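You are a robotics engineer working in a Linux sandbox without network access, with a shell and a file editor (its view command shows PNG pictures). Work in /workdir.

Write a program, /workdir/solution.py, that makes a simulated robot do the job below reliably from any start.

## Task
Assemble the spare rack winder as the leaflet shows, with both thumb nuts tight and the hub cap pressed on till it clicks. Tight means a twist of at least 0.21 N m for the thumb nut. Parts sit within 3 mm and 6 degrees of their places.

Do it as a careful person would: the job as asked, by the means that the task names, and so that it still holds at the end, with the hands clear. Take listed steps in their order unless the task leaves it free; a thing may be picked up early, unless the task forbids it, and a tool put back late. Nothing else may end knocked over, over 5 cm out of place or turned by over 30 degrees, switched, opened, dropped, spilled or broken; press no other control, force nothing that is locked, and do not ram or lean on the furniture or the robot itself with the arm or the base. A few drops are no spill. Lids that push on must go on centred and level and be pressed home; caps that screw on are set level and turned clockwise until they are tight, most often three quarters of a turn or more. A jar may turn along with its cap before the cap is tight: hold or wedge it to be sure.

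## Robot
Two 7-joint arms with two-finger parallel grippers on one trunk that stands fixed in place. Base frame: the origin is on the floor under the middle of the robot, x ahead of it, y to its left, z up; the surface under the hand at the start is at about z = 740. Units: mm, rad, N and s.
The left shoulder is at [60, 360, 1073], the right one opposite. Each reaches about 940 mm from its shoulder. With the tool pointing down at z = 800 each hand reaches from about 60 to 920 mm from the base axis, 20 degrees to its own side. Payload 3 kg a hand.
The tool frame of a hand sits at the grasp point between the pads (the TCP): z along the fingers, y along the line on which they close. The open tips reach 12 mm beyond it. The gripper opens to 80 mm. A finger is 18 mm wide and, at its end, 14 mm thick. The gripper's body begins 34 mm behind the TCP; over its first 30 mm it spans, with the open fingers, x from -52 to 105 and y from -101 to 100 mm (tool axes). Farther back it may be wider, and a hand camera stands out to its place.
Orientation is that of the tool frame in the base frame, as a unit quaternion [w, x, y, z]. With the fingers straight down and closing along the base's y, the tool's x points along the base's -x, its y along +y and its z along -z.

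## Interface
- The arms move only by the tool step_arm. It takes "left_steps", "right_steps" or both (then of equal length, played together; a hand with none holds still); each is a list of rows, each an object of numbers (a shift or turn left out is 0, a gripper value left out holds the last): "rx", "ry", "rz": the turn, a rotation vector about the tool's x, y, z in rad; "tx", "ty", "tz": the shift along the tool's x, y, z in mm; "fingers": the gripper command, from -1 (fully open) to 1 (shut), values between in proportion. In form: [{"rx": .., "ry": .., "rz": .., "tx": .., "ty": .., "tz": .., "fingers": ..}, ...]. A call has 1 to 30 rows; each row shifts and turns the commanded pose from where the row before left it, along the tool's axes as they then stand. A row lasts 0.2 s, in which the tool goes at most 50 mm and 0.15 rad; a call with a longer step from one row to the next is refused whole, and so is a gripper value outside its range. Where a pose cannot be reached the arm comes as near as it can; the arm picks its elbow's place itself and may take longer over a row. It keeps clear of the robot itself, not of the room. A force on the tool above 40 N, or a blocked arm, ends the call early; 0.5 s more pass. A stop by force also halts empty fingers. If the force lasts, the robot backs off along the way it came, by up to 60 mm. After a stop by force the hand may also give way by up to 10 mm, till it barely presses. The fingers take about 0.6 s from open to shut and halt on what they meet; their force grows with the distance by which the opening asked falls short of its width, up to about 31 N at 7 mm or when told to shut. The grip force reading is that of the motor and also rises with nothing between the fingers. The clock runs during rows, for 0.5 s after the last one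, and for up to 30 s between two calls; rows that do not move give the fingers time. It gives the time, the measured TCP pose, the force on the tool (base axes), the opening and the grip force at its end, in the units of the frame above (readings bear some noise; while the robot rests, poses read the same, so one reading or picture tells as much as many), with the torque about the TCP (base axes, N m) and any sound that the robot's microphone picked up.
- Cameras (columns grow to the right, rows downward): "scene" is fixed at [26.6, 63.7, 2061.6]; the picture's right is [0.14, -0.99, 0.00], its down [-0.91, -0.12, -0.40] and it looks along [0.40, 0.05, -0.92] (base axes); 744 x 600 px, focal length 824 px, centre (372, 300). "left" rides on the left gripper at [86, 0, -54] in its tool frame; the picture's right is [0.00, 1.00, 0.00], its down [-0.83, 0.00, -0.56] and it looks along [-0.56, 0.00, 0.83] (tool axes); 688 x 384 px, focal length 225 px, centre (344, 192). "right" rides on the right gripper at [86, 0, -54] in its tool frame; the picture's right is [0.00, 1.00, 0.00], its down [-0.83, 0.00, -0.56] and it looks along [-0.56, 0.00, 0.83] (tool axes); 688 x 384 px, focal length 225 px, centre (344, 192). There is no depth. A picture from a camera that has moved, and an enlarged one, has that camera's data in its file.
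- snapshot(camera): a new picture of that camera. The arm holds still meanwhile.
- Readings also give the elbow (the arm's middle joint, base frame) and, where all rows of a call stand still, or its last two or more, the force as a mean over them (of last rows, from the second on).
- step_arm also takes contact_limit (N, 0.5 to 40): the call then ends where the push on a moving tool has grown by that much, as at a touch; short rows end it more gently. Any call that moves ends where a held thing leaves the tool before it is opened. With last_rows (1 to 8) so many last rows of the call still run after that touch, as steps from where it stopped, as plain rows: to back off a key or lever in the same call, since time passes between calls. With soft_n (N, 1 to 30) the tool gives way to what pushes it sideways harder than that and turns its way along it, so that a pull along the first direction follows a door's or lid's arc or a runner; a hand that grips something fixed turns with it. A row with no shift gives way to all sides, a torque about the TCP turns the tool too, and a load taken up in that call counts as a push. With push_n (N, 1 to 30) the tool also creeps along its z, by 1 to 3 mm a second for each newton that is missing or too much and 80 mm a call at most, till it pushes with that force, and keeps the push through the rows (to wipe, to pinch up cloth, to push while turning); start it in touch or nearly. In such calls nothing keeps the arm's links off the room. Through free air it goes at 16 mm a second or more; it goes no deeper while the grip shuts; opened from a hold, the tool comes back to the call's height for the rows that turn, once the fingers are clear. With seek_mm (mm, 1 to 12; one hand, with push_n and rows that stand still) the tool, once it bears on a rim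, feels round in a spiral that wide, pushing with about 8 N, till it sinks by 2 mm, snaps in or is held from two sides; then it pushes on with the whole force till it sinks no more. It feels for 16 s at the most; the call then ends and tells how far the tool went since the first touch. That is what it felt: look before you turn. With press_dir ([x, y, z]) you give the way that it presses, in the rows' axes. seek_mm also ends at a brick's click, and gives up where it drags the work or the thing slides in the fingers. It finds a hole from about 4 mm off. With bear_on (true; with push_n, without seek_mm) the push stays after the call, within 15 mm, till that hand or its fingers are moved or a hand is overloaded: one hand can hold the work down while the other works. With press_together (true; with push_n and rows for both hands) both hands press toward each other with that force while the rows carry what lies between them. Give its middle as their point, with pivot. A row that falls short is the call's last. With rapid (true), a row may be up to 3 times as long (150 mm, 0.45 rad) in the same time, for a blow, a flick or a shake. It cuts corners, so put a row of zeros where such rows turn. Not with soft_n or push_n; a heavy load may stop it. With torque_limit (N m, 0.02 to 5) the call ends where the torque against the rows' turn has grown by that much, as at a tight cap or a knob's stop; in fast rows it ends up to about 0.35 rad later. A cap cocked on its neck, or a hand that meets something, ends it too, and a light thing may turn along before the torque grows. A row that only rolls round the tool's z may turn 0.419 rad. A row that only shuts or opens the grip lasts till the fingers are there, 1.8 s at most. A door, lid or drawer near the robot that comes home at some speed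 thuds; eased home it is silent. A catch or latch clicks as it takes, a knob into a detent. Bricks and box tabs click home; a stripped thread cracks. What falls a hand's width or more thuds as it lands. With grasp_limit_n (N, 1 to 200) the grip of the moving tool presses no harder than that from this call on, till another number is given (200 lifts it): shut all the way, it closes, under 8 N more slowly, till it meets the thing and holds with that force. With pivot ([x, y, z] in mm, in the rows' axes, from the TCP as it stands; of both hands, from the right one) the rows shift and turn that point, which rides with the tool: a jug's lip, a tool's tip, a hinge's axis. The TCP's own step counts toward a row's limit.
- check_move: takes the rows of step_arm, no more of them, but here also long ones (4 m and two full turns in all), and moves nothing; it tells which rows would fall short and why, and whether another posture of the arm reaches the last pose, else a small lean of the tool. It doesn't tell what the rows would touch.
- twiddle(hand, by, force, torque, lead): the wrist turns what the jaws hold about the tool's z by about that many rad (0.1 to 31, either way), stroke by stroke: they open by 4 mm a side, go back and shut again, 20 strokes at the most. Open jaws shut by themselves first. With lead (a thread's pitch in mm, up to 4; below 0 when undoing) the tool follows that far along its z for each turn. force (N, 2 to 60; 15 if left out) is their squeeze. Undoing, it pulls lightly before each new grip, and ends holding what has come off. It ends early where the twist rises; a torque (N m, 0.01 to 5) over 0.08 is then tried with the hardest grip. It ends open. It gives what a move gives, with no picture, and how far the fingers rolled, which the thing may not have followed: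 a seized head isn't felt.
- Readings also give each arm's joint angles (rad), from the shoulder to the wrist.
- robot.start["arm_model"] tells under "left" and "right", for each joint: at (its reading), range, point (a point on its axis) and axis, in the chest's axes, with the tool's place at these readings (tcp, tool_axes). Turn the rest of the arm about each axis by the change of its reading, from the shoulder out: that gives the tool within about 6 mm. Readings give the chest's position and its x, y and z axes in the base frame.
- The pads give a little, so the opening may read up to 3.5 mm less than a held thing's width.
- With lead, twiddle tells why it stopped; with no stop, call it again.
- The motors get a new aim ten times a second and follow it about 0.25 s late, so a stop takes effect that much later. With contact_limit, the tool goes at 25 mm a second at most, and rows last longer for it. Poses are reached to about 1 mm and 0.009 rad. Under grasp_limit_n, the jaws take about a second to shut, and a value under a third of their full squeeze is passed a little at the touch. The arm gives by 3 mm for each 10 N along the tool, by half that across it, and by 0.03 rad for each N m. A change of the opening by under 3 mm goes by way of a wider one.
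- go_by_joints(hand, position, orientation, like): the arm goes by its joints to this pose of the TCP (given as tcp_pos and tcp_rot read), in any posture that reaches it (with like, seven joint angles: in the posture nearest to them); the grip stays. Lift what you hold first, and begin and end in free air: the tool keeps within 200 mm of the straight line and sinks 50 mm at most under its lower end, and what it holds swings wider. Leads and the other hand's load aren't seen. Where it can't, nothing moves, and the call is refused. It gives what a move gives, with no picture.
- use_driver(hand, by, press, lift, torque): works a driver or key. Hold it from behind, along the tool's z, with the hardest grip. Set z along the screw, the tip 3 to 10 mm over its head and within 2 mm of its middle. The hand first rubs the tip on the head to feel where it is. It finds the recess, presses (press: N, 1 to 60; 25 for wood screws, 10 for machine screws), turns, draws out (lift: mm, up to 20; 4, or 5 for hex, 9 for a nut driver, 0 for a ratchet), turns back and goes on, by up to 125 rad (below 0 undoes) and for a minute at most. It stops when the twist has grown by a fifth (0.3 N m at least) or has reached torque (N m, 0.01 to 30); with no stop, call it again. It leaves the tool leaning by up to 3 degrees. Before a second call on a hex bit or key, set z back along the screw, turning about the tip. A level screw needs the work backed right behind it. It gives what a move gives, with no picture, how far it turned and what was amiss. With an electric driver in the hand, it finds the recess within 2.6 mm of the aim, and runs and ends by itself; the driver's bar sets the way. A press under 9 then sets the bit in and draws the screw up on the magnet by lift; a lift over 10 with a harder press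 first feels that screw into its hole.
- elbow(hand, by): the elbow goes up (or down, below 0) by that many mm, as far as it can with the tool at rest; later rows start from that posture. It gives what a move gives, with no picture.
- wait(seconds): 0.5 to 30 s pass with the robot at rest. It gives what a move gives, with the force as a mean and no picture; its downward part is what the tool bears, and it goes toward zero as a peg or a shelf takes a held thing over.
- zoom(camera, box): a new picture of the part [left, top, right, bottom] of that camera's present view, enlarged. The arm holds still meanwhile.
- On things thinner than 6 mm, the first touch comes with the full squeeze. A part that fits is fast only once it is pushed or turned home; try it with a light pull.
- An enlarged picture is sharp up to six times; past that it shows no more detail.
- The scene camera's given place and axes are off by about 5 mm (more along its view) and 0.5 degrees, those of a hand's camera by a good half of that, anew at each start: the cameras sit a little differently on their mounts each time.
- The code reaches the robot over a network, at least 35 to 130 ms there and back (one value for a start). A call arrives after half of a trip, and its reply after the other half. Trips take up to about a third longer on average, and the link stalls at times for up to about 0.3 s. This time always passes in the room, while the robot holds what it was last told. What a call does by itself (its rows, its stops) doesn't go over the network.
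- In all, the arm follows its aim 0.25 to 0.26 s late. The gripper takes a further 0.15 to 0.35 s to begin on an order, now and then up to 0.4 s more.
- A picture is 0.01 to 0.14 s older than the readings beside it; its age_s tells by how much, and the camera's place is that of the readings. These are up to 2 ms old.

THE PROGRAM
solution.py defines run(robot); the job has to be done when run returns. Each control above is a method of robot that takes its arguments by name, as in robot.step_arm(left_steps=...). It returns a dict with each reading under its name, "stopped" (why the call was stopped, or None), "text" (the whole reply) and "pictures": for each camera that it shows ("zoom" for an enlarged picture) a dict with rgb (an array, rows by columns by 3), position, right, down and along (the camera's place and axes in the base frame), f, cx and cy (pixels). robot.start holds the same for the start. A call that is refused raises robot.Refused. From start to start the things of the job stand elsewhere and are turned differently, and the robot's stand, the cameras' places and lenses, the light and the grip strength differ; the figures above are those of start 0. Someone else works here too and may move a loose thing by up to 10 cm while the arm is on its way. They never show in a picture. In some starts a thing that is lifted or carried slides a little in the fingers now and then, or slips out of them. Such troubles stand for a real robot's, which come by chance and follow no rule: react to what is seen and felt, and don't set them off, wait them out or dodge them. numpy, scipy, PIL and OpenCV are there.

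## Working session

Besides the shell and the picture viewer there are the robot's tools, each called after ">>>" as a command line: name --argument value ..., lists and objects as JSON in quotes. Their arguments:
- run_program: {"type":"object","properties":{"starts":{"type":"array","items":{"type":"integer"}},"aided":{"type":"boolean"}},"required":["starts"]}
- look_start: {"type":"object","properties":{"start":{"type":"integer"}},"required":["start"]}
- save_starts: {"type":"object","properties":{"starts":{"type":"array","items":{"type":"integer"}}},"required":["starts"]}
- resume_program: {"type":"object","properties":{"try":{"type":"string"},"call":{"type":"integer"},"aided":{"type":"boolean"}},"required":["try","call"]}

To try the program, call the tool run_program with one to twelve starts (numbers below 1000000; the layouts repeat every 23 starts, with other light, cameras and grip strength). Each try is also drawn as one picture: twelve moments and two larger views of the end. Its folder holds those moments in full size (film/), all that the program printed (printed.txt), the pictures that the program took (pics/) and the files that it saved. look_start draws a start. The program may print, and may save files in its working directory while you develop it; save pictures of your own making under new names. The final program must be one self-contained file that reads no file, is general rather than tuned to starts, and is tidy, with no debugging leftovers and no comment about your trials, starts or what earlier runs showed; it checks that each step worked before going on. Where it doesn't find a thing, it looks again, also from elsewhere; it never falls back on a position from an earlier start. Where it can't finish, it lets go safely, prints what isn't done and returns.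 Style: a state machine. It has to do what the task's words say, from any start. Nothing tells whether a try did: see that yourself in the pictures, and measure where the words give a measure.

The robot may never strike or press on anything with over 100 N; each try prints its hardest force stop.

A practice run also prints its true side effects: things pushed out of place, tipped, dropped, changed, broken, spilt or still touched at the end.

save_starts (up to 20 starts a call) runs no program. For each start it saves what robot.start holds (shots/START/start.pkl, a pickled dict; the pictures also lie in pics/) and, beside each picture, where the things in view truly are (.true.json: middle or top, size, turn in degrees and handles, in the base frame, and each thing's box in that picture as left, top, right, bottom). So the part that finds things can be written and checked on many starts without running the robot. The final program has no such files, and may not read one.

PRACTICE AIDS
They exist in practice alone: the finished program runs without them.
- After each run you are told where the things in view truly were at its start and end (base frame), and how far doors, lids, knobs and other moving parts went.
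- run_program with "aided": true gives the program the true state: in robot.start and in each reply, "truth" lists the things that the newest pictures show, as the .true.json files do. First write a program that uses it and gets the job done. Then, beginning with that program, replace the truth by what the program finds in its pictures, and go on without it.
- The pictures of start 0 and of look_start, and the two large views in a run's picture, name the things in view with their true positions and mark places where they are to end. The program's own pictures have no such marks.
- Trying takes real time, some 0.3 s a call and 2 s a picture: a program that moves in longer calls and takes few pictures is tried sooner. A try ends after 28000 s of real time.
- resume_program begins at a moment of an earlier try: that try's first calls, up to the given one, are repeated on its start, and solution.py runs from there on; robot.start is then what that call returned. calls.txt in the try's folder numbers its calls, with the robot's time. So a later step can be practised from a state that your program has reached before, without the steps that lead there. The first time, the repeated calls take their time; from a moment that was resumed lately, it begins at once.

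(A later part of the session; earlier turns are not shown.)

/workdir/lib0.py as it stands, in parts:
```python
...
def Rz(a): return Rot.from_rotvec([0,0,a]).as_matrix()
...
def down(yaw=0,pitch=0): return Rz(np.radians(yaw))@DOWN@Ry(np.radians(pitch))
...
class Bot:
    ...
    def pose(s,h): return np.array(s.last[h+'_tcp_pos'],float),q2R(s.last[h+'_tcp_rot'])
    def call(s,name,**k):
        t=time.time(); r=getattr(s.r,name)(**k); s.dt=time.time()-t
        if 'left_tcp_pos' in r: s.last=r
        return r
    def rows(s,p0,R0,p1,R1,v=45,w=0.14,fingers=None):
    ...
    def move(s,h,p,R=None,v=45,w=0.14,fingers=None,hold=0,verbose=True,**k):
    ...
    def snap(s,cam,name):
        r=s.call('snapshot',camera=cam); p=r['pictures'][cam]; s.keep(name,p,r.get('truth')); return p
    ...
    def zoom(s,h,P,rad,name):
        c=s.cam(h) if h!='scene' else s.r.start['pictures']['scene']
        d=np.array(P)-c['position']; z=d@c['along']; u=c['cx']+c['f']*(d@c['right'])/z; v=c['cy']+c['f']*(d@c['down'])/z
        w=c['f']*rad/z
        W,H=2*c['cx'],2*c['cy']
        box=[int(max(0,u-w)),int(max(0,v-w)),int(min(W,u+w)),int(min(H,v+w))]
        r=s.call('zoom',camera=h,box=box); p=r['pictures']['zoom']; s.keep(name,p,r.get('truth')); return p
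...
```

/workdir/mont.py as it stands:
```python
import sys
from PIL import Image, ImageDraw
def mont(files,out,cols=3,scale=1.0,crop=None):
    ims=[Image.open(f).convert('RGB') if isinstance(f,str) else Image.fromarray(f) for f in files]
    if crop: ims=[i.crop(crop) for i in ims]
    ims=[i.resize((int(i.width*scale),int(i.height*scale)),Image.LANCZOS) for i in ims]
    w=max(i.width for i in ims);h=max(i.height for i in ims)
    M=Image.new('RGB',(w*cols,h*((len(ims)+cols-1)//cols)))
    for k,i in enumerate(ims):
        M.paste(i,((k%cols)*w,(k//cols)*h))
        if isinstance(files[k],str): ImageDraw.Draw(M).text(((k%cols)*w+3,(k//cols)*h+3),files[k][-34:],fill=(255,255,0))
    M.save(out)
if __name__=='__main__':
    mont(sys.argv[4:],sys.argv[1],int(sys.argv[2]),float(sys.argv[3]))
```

>>> run_program --starts '[0]' --aided true

```text
start 0: the program ran to its end; ended at 182 s after 115 calls; force stops 0; side effects: none; picture: runs/006_start0/film.png
truly, at the start (base frame, mm): wire drum middle [583.0, 420.0, 756.0], turned -90.0 degrees; wire drum middle [462.0, 91.0, 747.0], turned -70.0 degrees; large gear middle [438.0, 378.0, 749.0], turned 172.0 degrees; ratchet wheel middle [485.0, 225.0, 753.0], turned -115.0 degrees; small gear middle [667.0, 339.0, 759.0], turned 50.0 degrees; pawl middle [710.0, 68.0, 750.0], turned -88.0 degrees; spacer sleeve middle [500.0, -20.0, 764.0], turned 40.0 degrees; spacer sleeve middle [489.0, -82.0, 764.0], turned -28.0 degrees; cover plate middle [713.0, -190.0, 761.0], turned -90.0 degrees; crank handle middle [590.0, -113.0, 758.0], turned -101.0 degrees; thumb nut middle [773.0, 84.0, 747.0], turned 169.0 degrees; thumb nut middle [440.0, -170.0, 747.0], turned -66.0 degrees; hub cap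 middle [707.0, -63.0, 757.0], turned 68.0 degrees; beige parts board middle [643.0, -190.0, 755.0], turned -90.0 degrees; green parts board middle [643.0, 330.0, 744.0], turned -90.0 degrees; winder wall plate middle [618.0, 70.0, 792.0], turned -90.0 degrees
truly, at the end (base frame, mm): wire drum middle [583.0, 420.0, 756.0], turned -90.0 degrees; wire drum middle [462.0, 91.0, 747.0], turned -70.0 degrees; large gear middle [438.0, 378.0, 749.0], turned 172.0 degrees; ratchet wheel middle [485.0, 225.0, 753.0], turned -115.0 degrees; small gear middle [667.0, 339.0, 759.0], turned 50.0 degrees; pawl middle [710.0, 68.0, 750.0], turned -88.0 degrees; spacer sleeve middle [500.0, -20.0, 764.0], turned 40.0 degrees; spacer sleeve middle [489.0, -82.0, 764.0], turned -28.0 degrees; cover plate middle [713.0, -190.0, 761.0], turned -90.0 degrees; crank handle middle [590.0, -113.0, 758.0], turned -101.0 degrees; thumb nut middle [773.0, 84.0, 747.0], turned 169.0 degrees; thumb nut middle [440.0, -170.0, 747.0], turned -66.0 degrees; hub cap middle [707.0, -63.0, 757.0], turned 68.0 degrees; beige parts board middle [643.0, -190.0, 755.0], turned -90.0 degrees; winder wall plate middle [618.0, 70.0, 792.0], turned -90.0 degrees; green parts board middle [643.0, 330.0, 744.0], turned -90.0 degrees
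grip left 0.5 19.7 0.1 [0.0, -1.2, -0.1] None
```

```bash
cd /workdir; R=$(ls -d runs/*/ | tail -1); echo $R; cat $R/printed.txt; ls $R | grep png | tr '\n' ' '; python3 mont.py v/a.png 3 1 $R/my_{ratchet,pawl,large,small}*.png $R/my_wire_drum1*.png; python3 mont.py v/b.png 3 1 $R/my_{cover,crank,hub}*.png $R/my_spacer_sleeve6*.png $R/my_thumb_nut11*.png; python3 mont.py v/c.png 2 1 $R/my_hand*.png
```

```text
runs/006_start0/
grip left 0.5 19.7 0.1 [0.0, -1.2, -0.1] None
film.png my_cover_plate8_0.png my_cover_plate8_1.png my_cover_plate8_2.png my_crank_handle9_0.png my_crank_handle9_1.png my_crank_handle9_2.png my_hand_-90.png my_hand_90.png my_hand_fing.png my_hand_side.png my_hand_side2.png my_hub_cap12_0.png my_hub_cap12_1.png my_hub_cap12_2.png my_large_gear2_0.png my_large_gear2_1.png my_large_gear2_2.png my_pawl5_0.png my_pawl5_1.png my_pawl5_2.png my_plate_left0.png my_plate_left1.png my_plate_left2.png my_plate_left3.png my_plate_left4.png my_plate_left5.png my_plate_right0.png my_plate_right1.png my_plate_right2.png my_plate_right3.png my_plate_right4.png my_plate_right5.png my_ratchet_wheel3_0.png my_ratchet_wheel3_1.png my_ratchet_wheel3_2.png my_small_gear4_0.png my_small_gear4_1.png my_small_gear4_2.png my_spacer_sleeve6_0.png my_spacer_sleeve6_1.png my_spacer_sleeve6_2.png my_spacer_sleeve7_0.png my_spacer_sleeve7_1.png my_spacer_sleeve7_2.png my_thumb_nut10_0.png my_thumb_nut10_1.png my_thumb_nut10_2.png my_thumb_nut11_0.png my_thumb_nut11_1.png my_thumb_nut11_2.png my_wire_drum0_0.png my_wire_drum0_1.png my_wire_drum0_2.png my_wire_drum1_0.png my_wire_drum1_1.png my_wire_drum1_2.png 
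```

View /workdir/v/a.png

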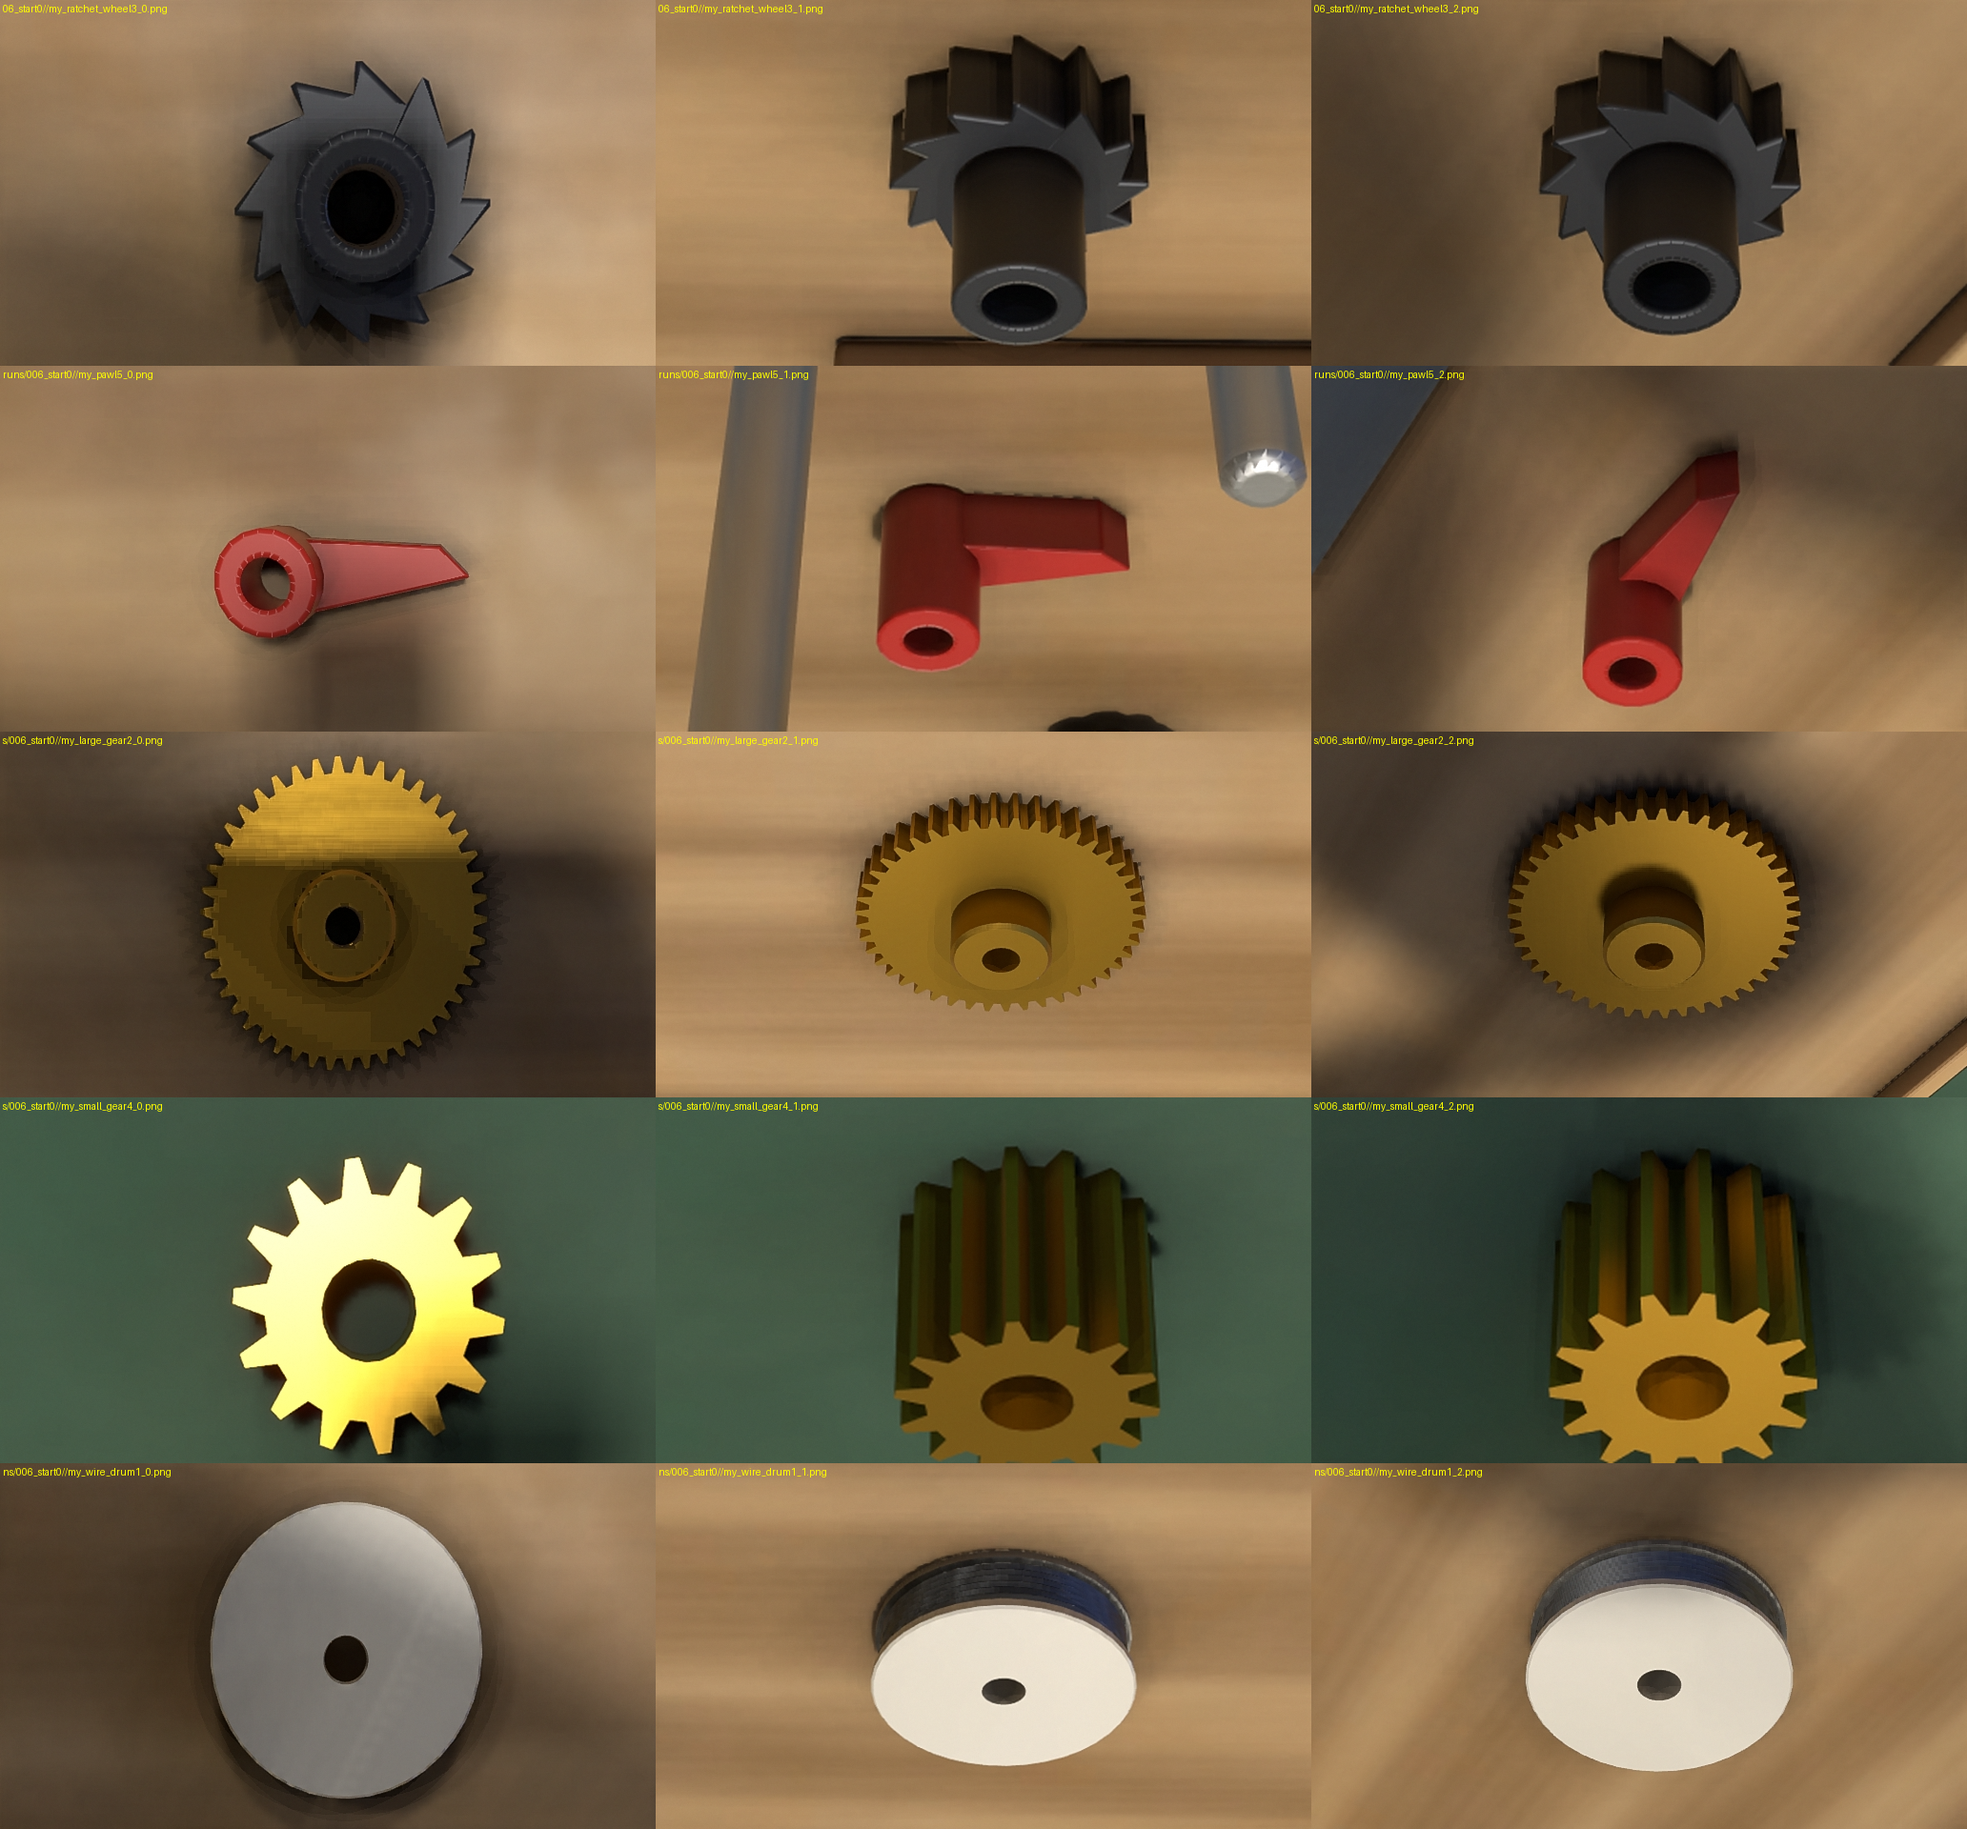

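View /workdir/v/b.png

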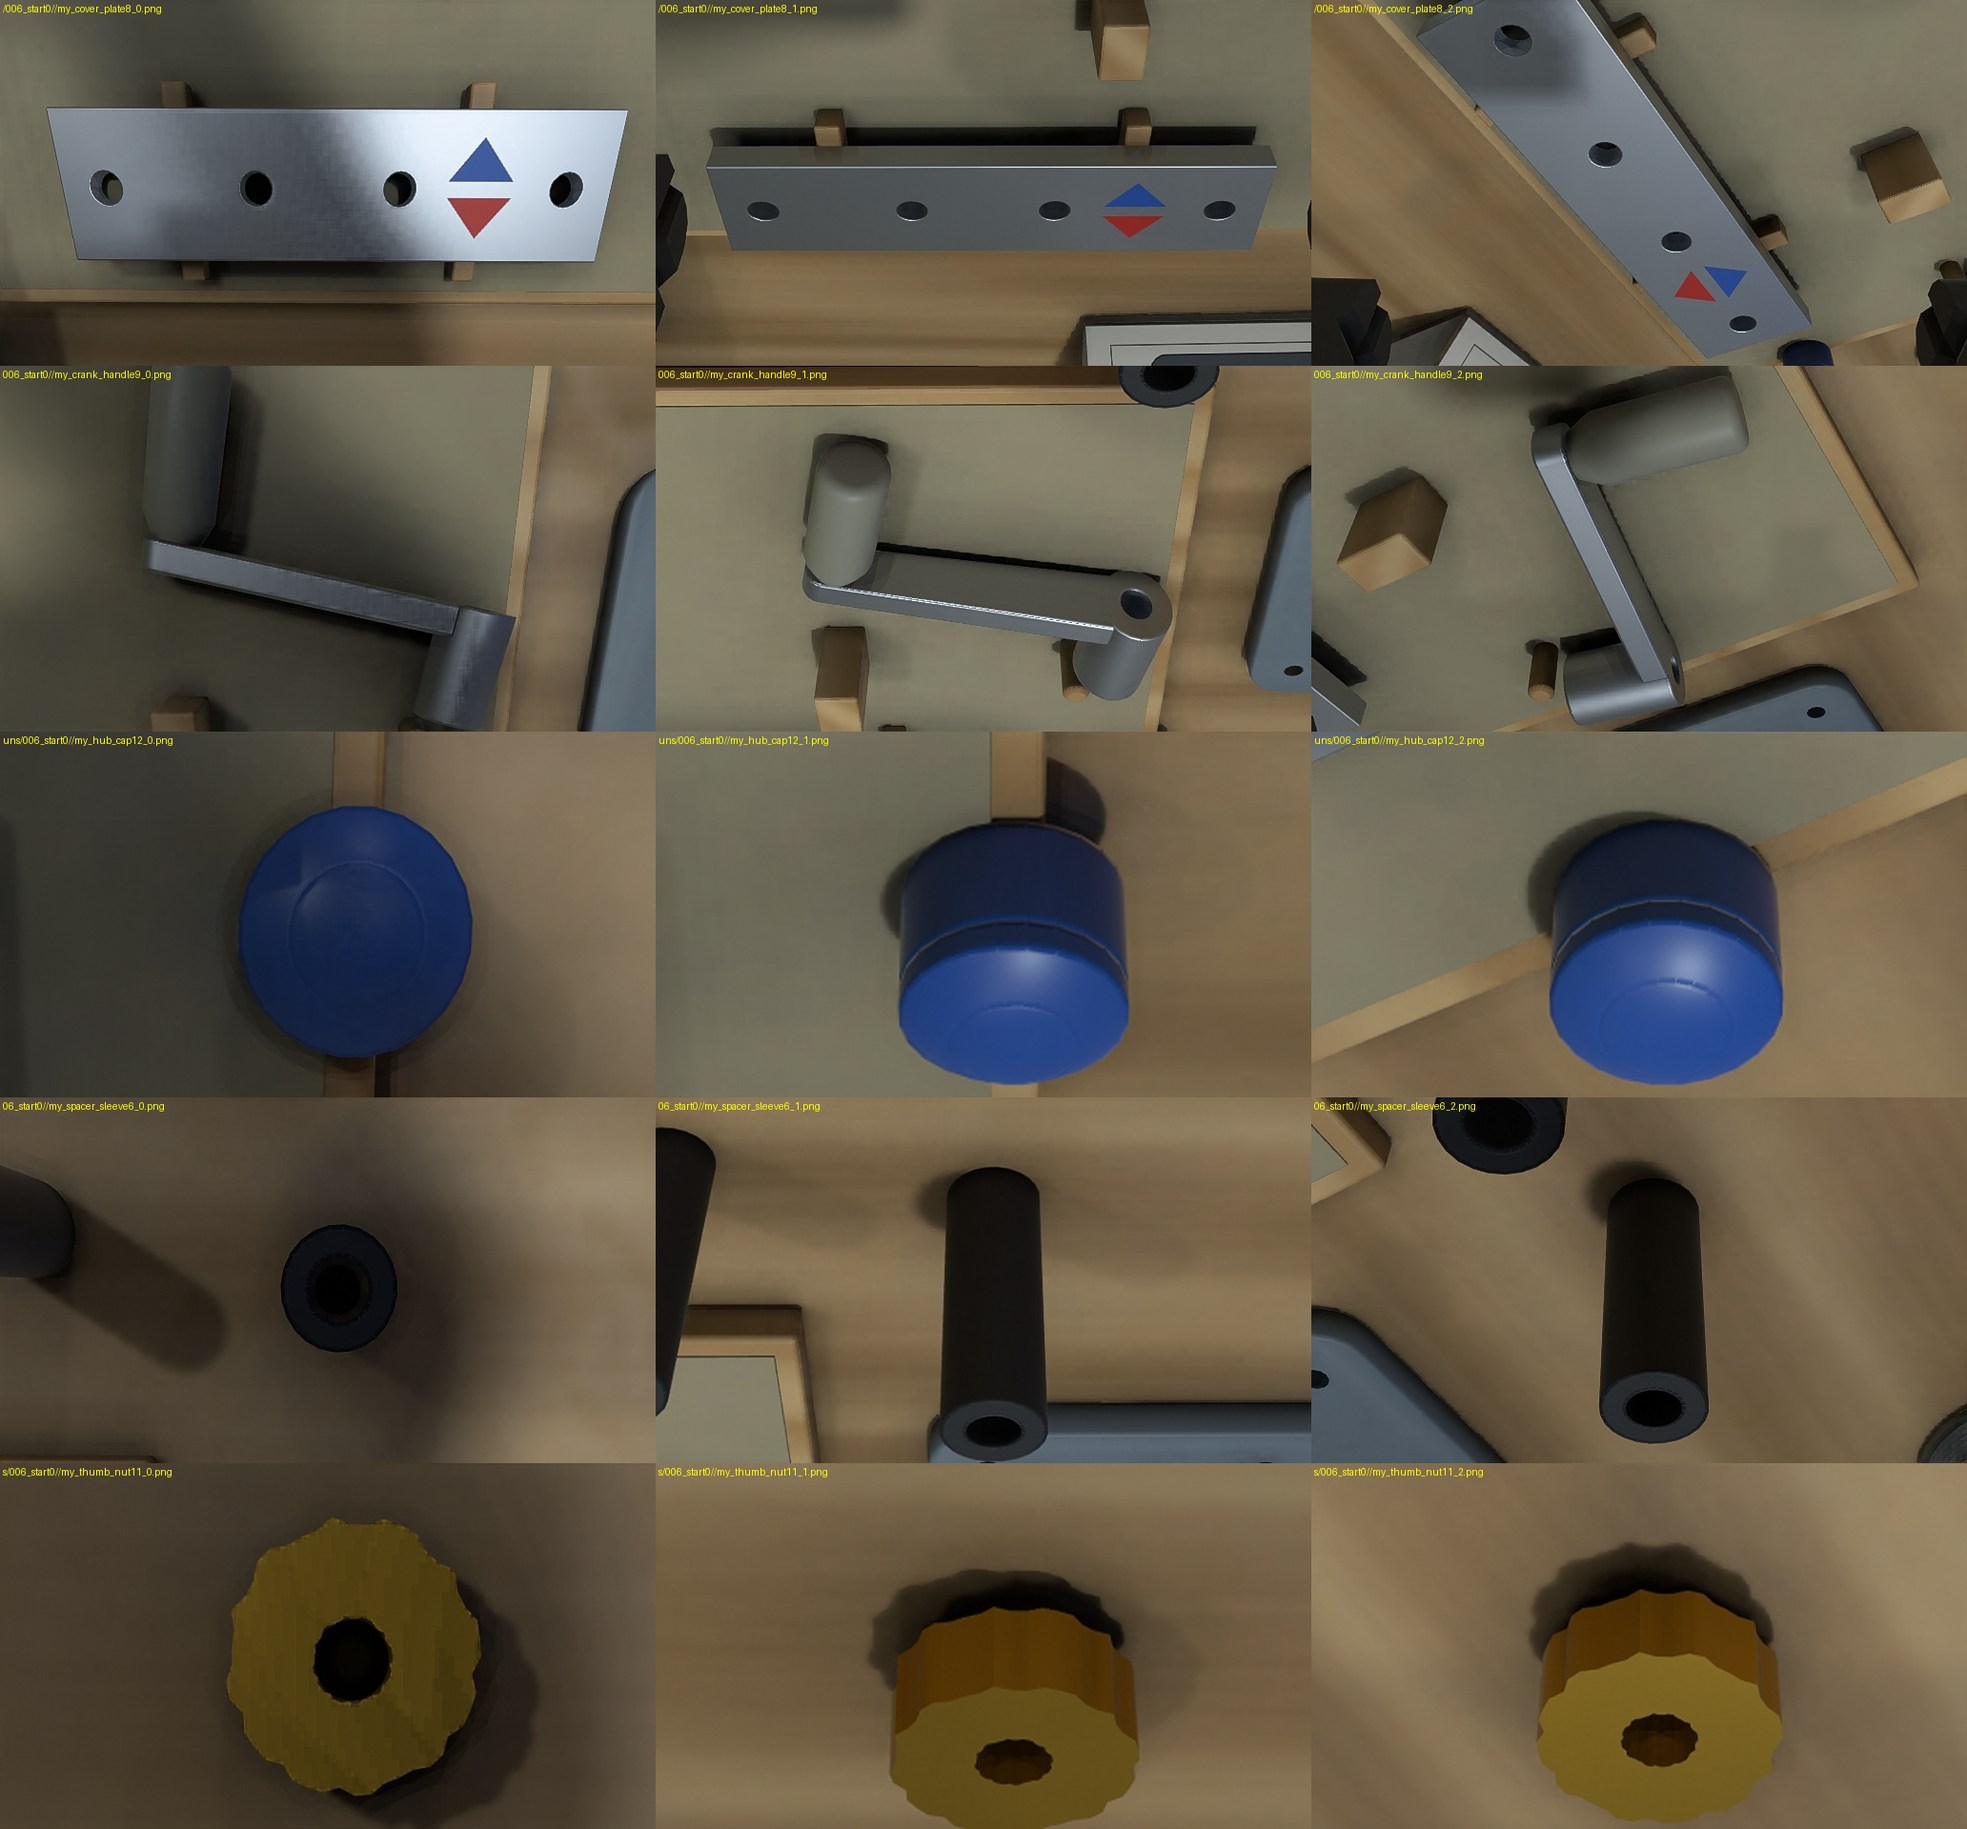

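View /workdir/v/c.png

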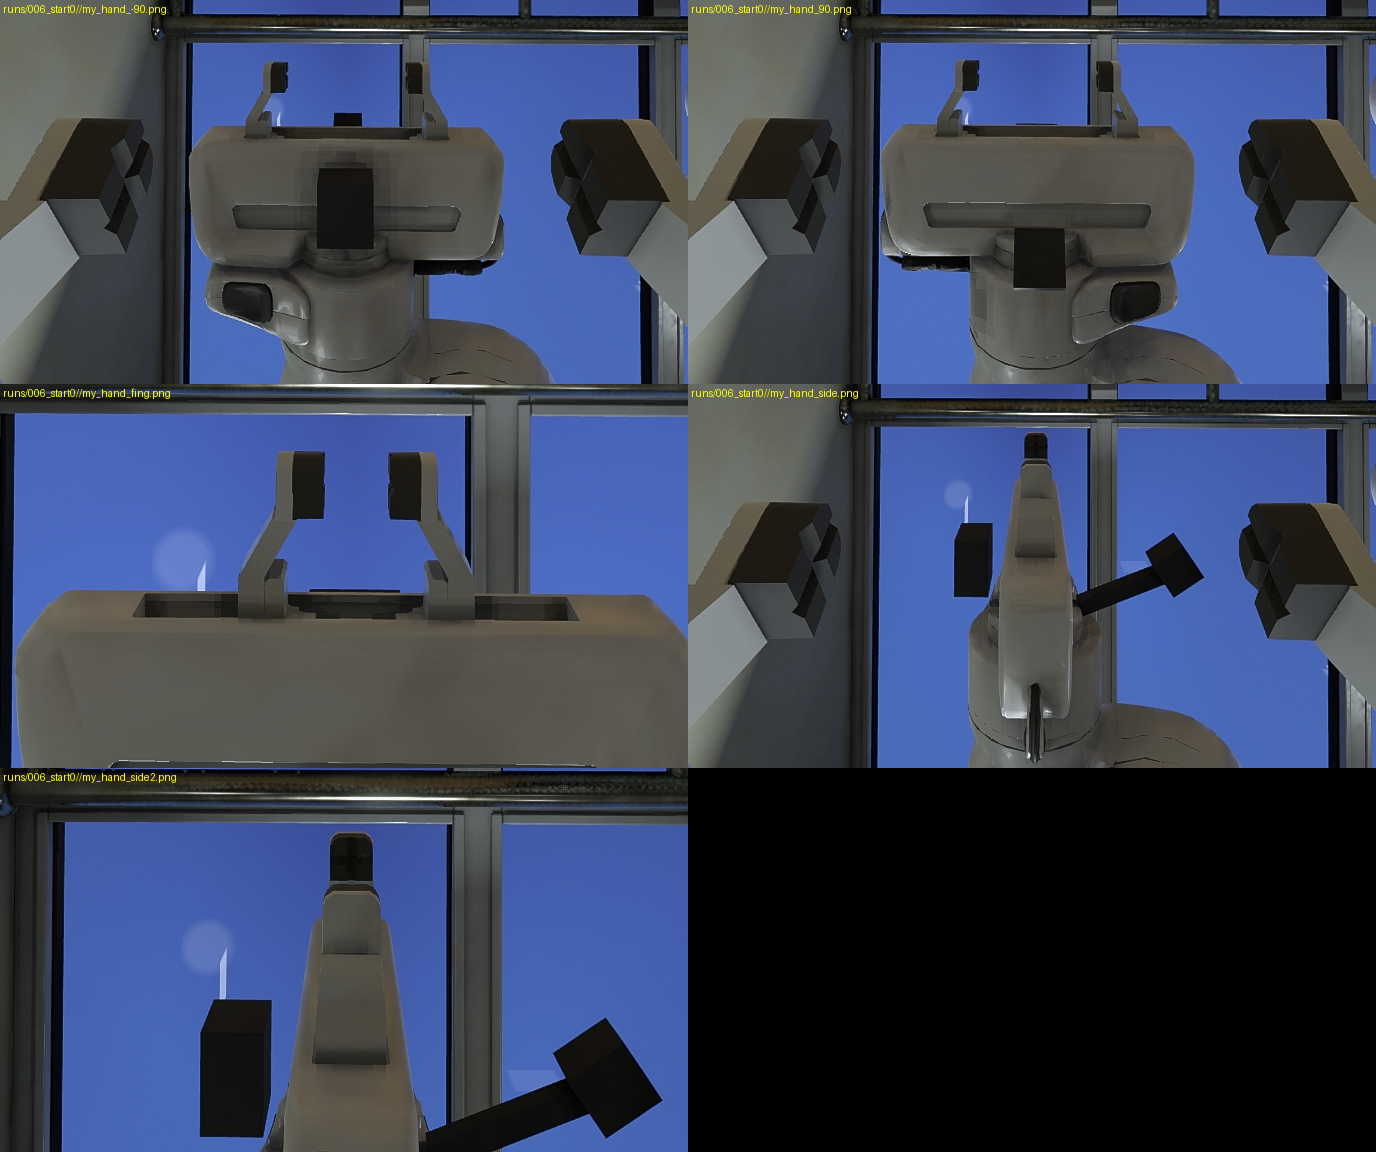

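```bash
cd /workdir; cat > e4.py <<'E'
def run(robot):
    b=Bot(robot)
    T=robot.start['truth']
    cv=[t for t in T if t['name']=='cover plate'][0]['centre']
    PX,PY=cv[0]-95,cv[1]+260
    def both(L,Rr):
        rl=b.rows(*b.pose('left'),np.array(L[0],float),L[1]); rr=b.rows(*b.pose('right'),np.array(Rr[0],float),Rr[1])
        n=max(len(rl),len(rr))+1
        rl+=[{'tx':0.}]*(n-len(rl)); rr+=[{'tx':0.}]*(n-len(rr))
        b.call('step_arm',left_steps=rl,right_steps=rr)
    def keep(name,p,ex=None):
        d=dict(p); d['rgb']=cv2.imencode('.png',p['rgb'])[1]; d['state']={k:v for k,v in b.last.items() if k not in('pictures','text','arm_model','truth')}; d['extra']=ex
        b.log.append((name,d))
    b.keep=keep
    k=0
    for x,z,pit,yl,yr in ((PX-90,940,25,330,-110),(PX-90,940,25,110,-330),(PX+50,930,0,110,-330),(PX+50,930,0,330,-110)):
        both(([x,PY+yl,z],down(0,pit)),([x,PY+yr,z],down(0,pit)))
        b.snap('left','sv%d_left'%k); b.snap('right','sv%d_right'%k); k+=1
    park={'left':[450,450,1000],'right':[450,-450,1000]}
    def go(h,p,R): b.move(h,p,R,verbose=False,hold=2)
    def view(h,P,yaw,ang,z,rad,name,pitch=0):
        R=down(yaw,pitch); P=np.array(P,float)
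        cz=z+(R@[86,0,-54])[2]
        C=P+Rz(np.radians(yaw))@[-(cz-P[2])*np.tan(np.radians(ang)),0,cz-P[2]]
        go(h,C-R@[86,0,-54],R); b.zoom(h,P,rad,name)
    rng=np.random.default_rng(int(robot.start['left_tcp_pos'][0]*10))
    parts=[(k,t) for k,t in enumerate(T) if 'size' in t and not any(w in t['name'] for w in('board','wall','tub'))]
    sel=[(k,t) for k,t in parts if t['tilt'] or 'crank' in t['name']]
    rest=[x for x in parts if x not in sel]
    sel+=[rest[i] for i in rng.permutation(len(rest))[:max(2,6-len(sel))]]
    hp=['left','right'][rng.integers(2)]
    for h,o in (('left','right'),('right','left')):
        go(o,park[o],down())
        if h==hp:
            for i,(yaw,ang,pitch) in enumerate([(-65,35,0),(0,15,15),(65,35,0)]):
                view(h,[PX,PY,780],yaw,ang,890,95,'plate_%s%d'%(h,i),pitch)
        for k,t in sel:
            n=t['name'].replace(' ','_')
            if (t['centre'][1]>0)!=(h=='left'): continue
            rad=max(t['size'])*0.6+12
            if 'cover' in n: rad=70
            far=np.hypot(t['centre'][0]-60,abs(t['centre'][1])-360)>770
            for j,(yaw,ang) in enumerate([(-30,50 if far else 20),(30,50 if far else 45)]):
                view(h,t['centre'],yaw,ang,865,rad,'%s%d_%d_%s'%(n,k,j,h))
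    pickle.dump(dict(truth=T,plate=(PX,PY),log=b.log),open('data.pkl','wb'))
E
cat lib0.py e4.py > solution.py
```

```text
(no output)
```

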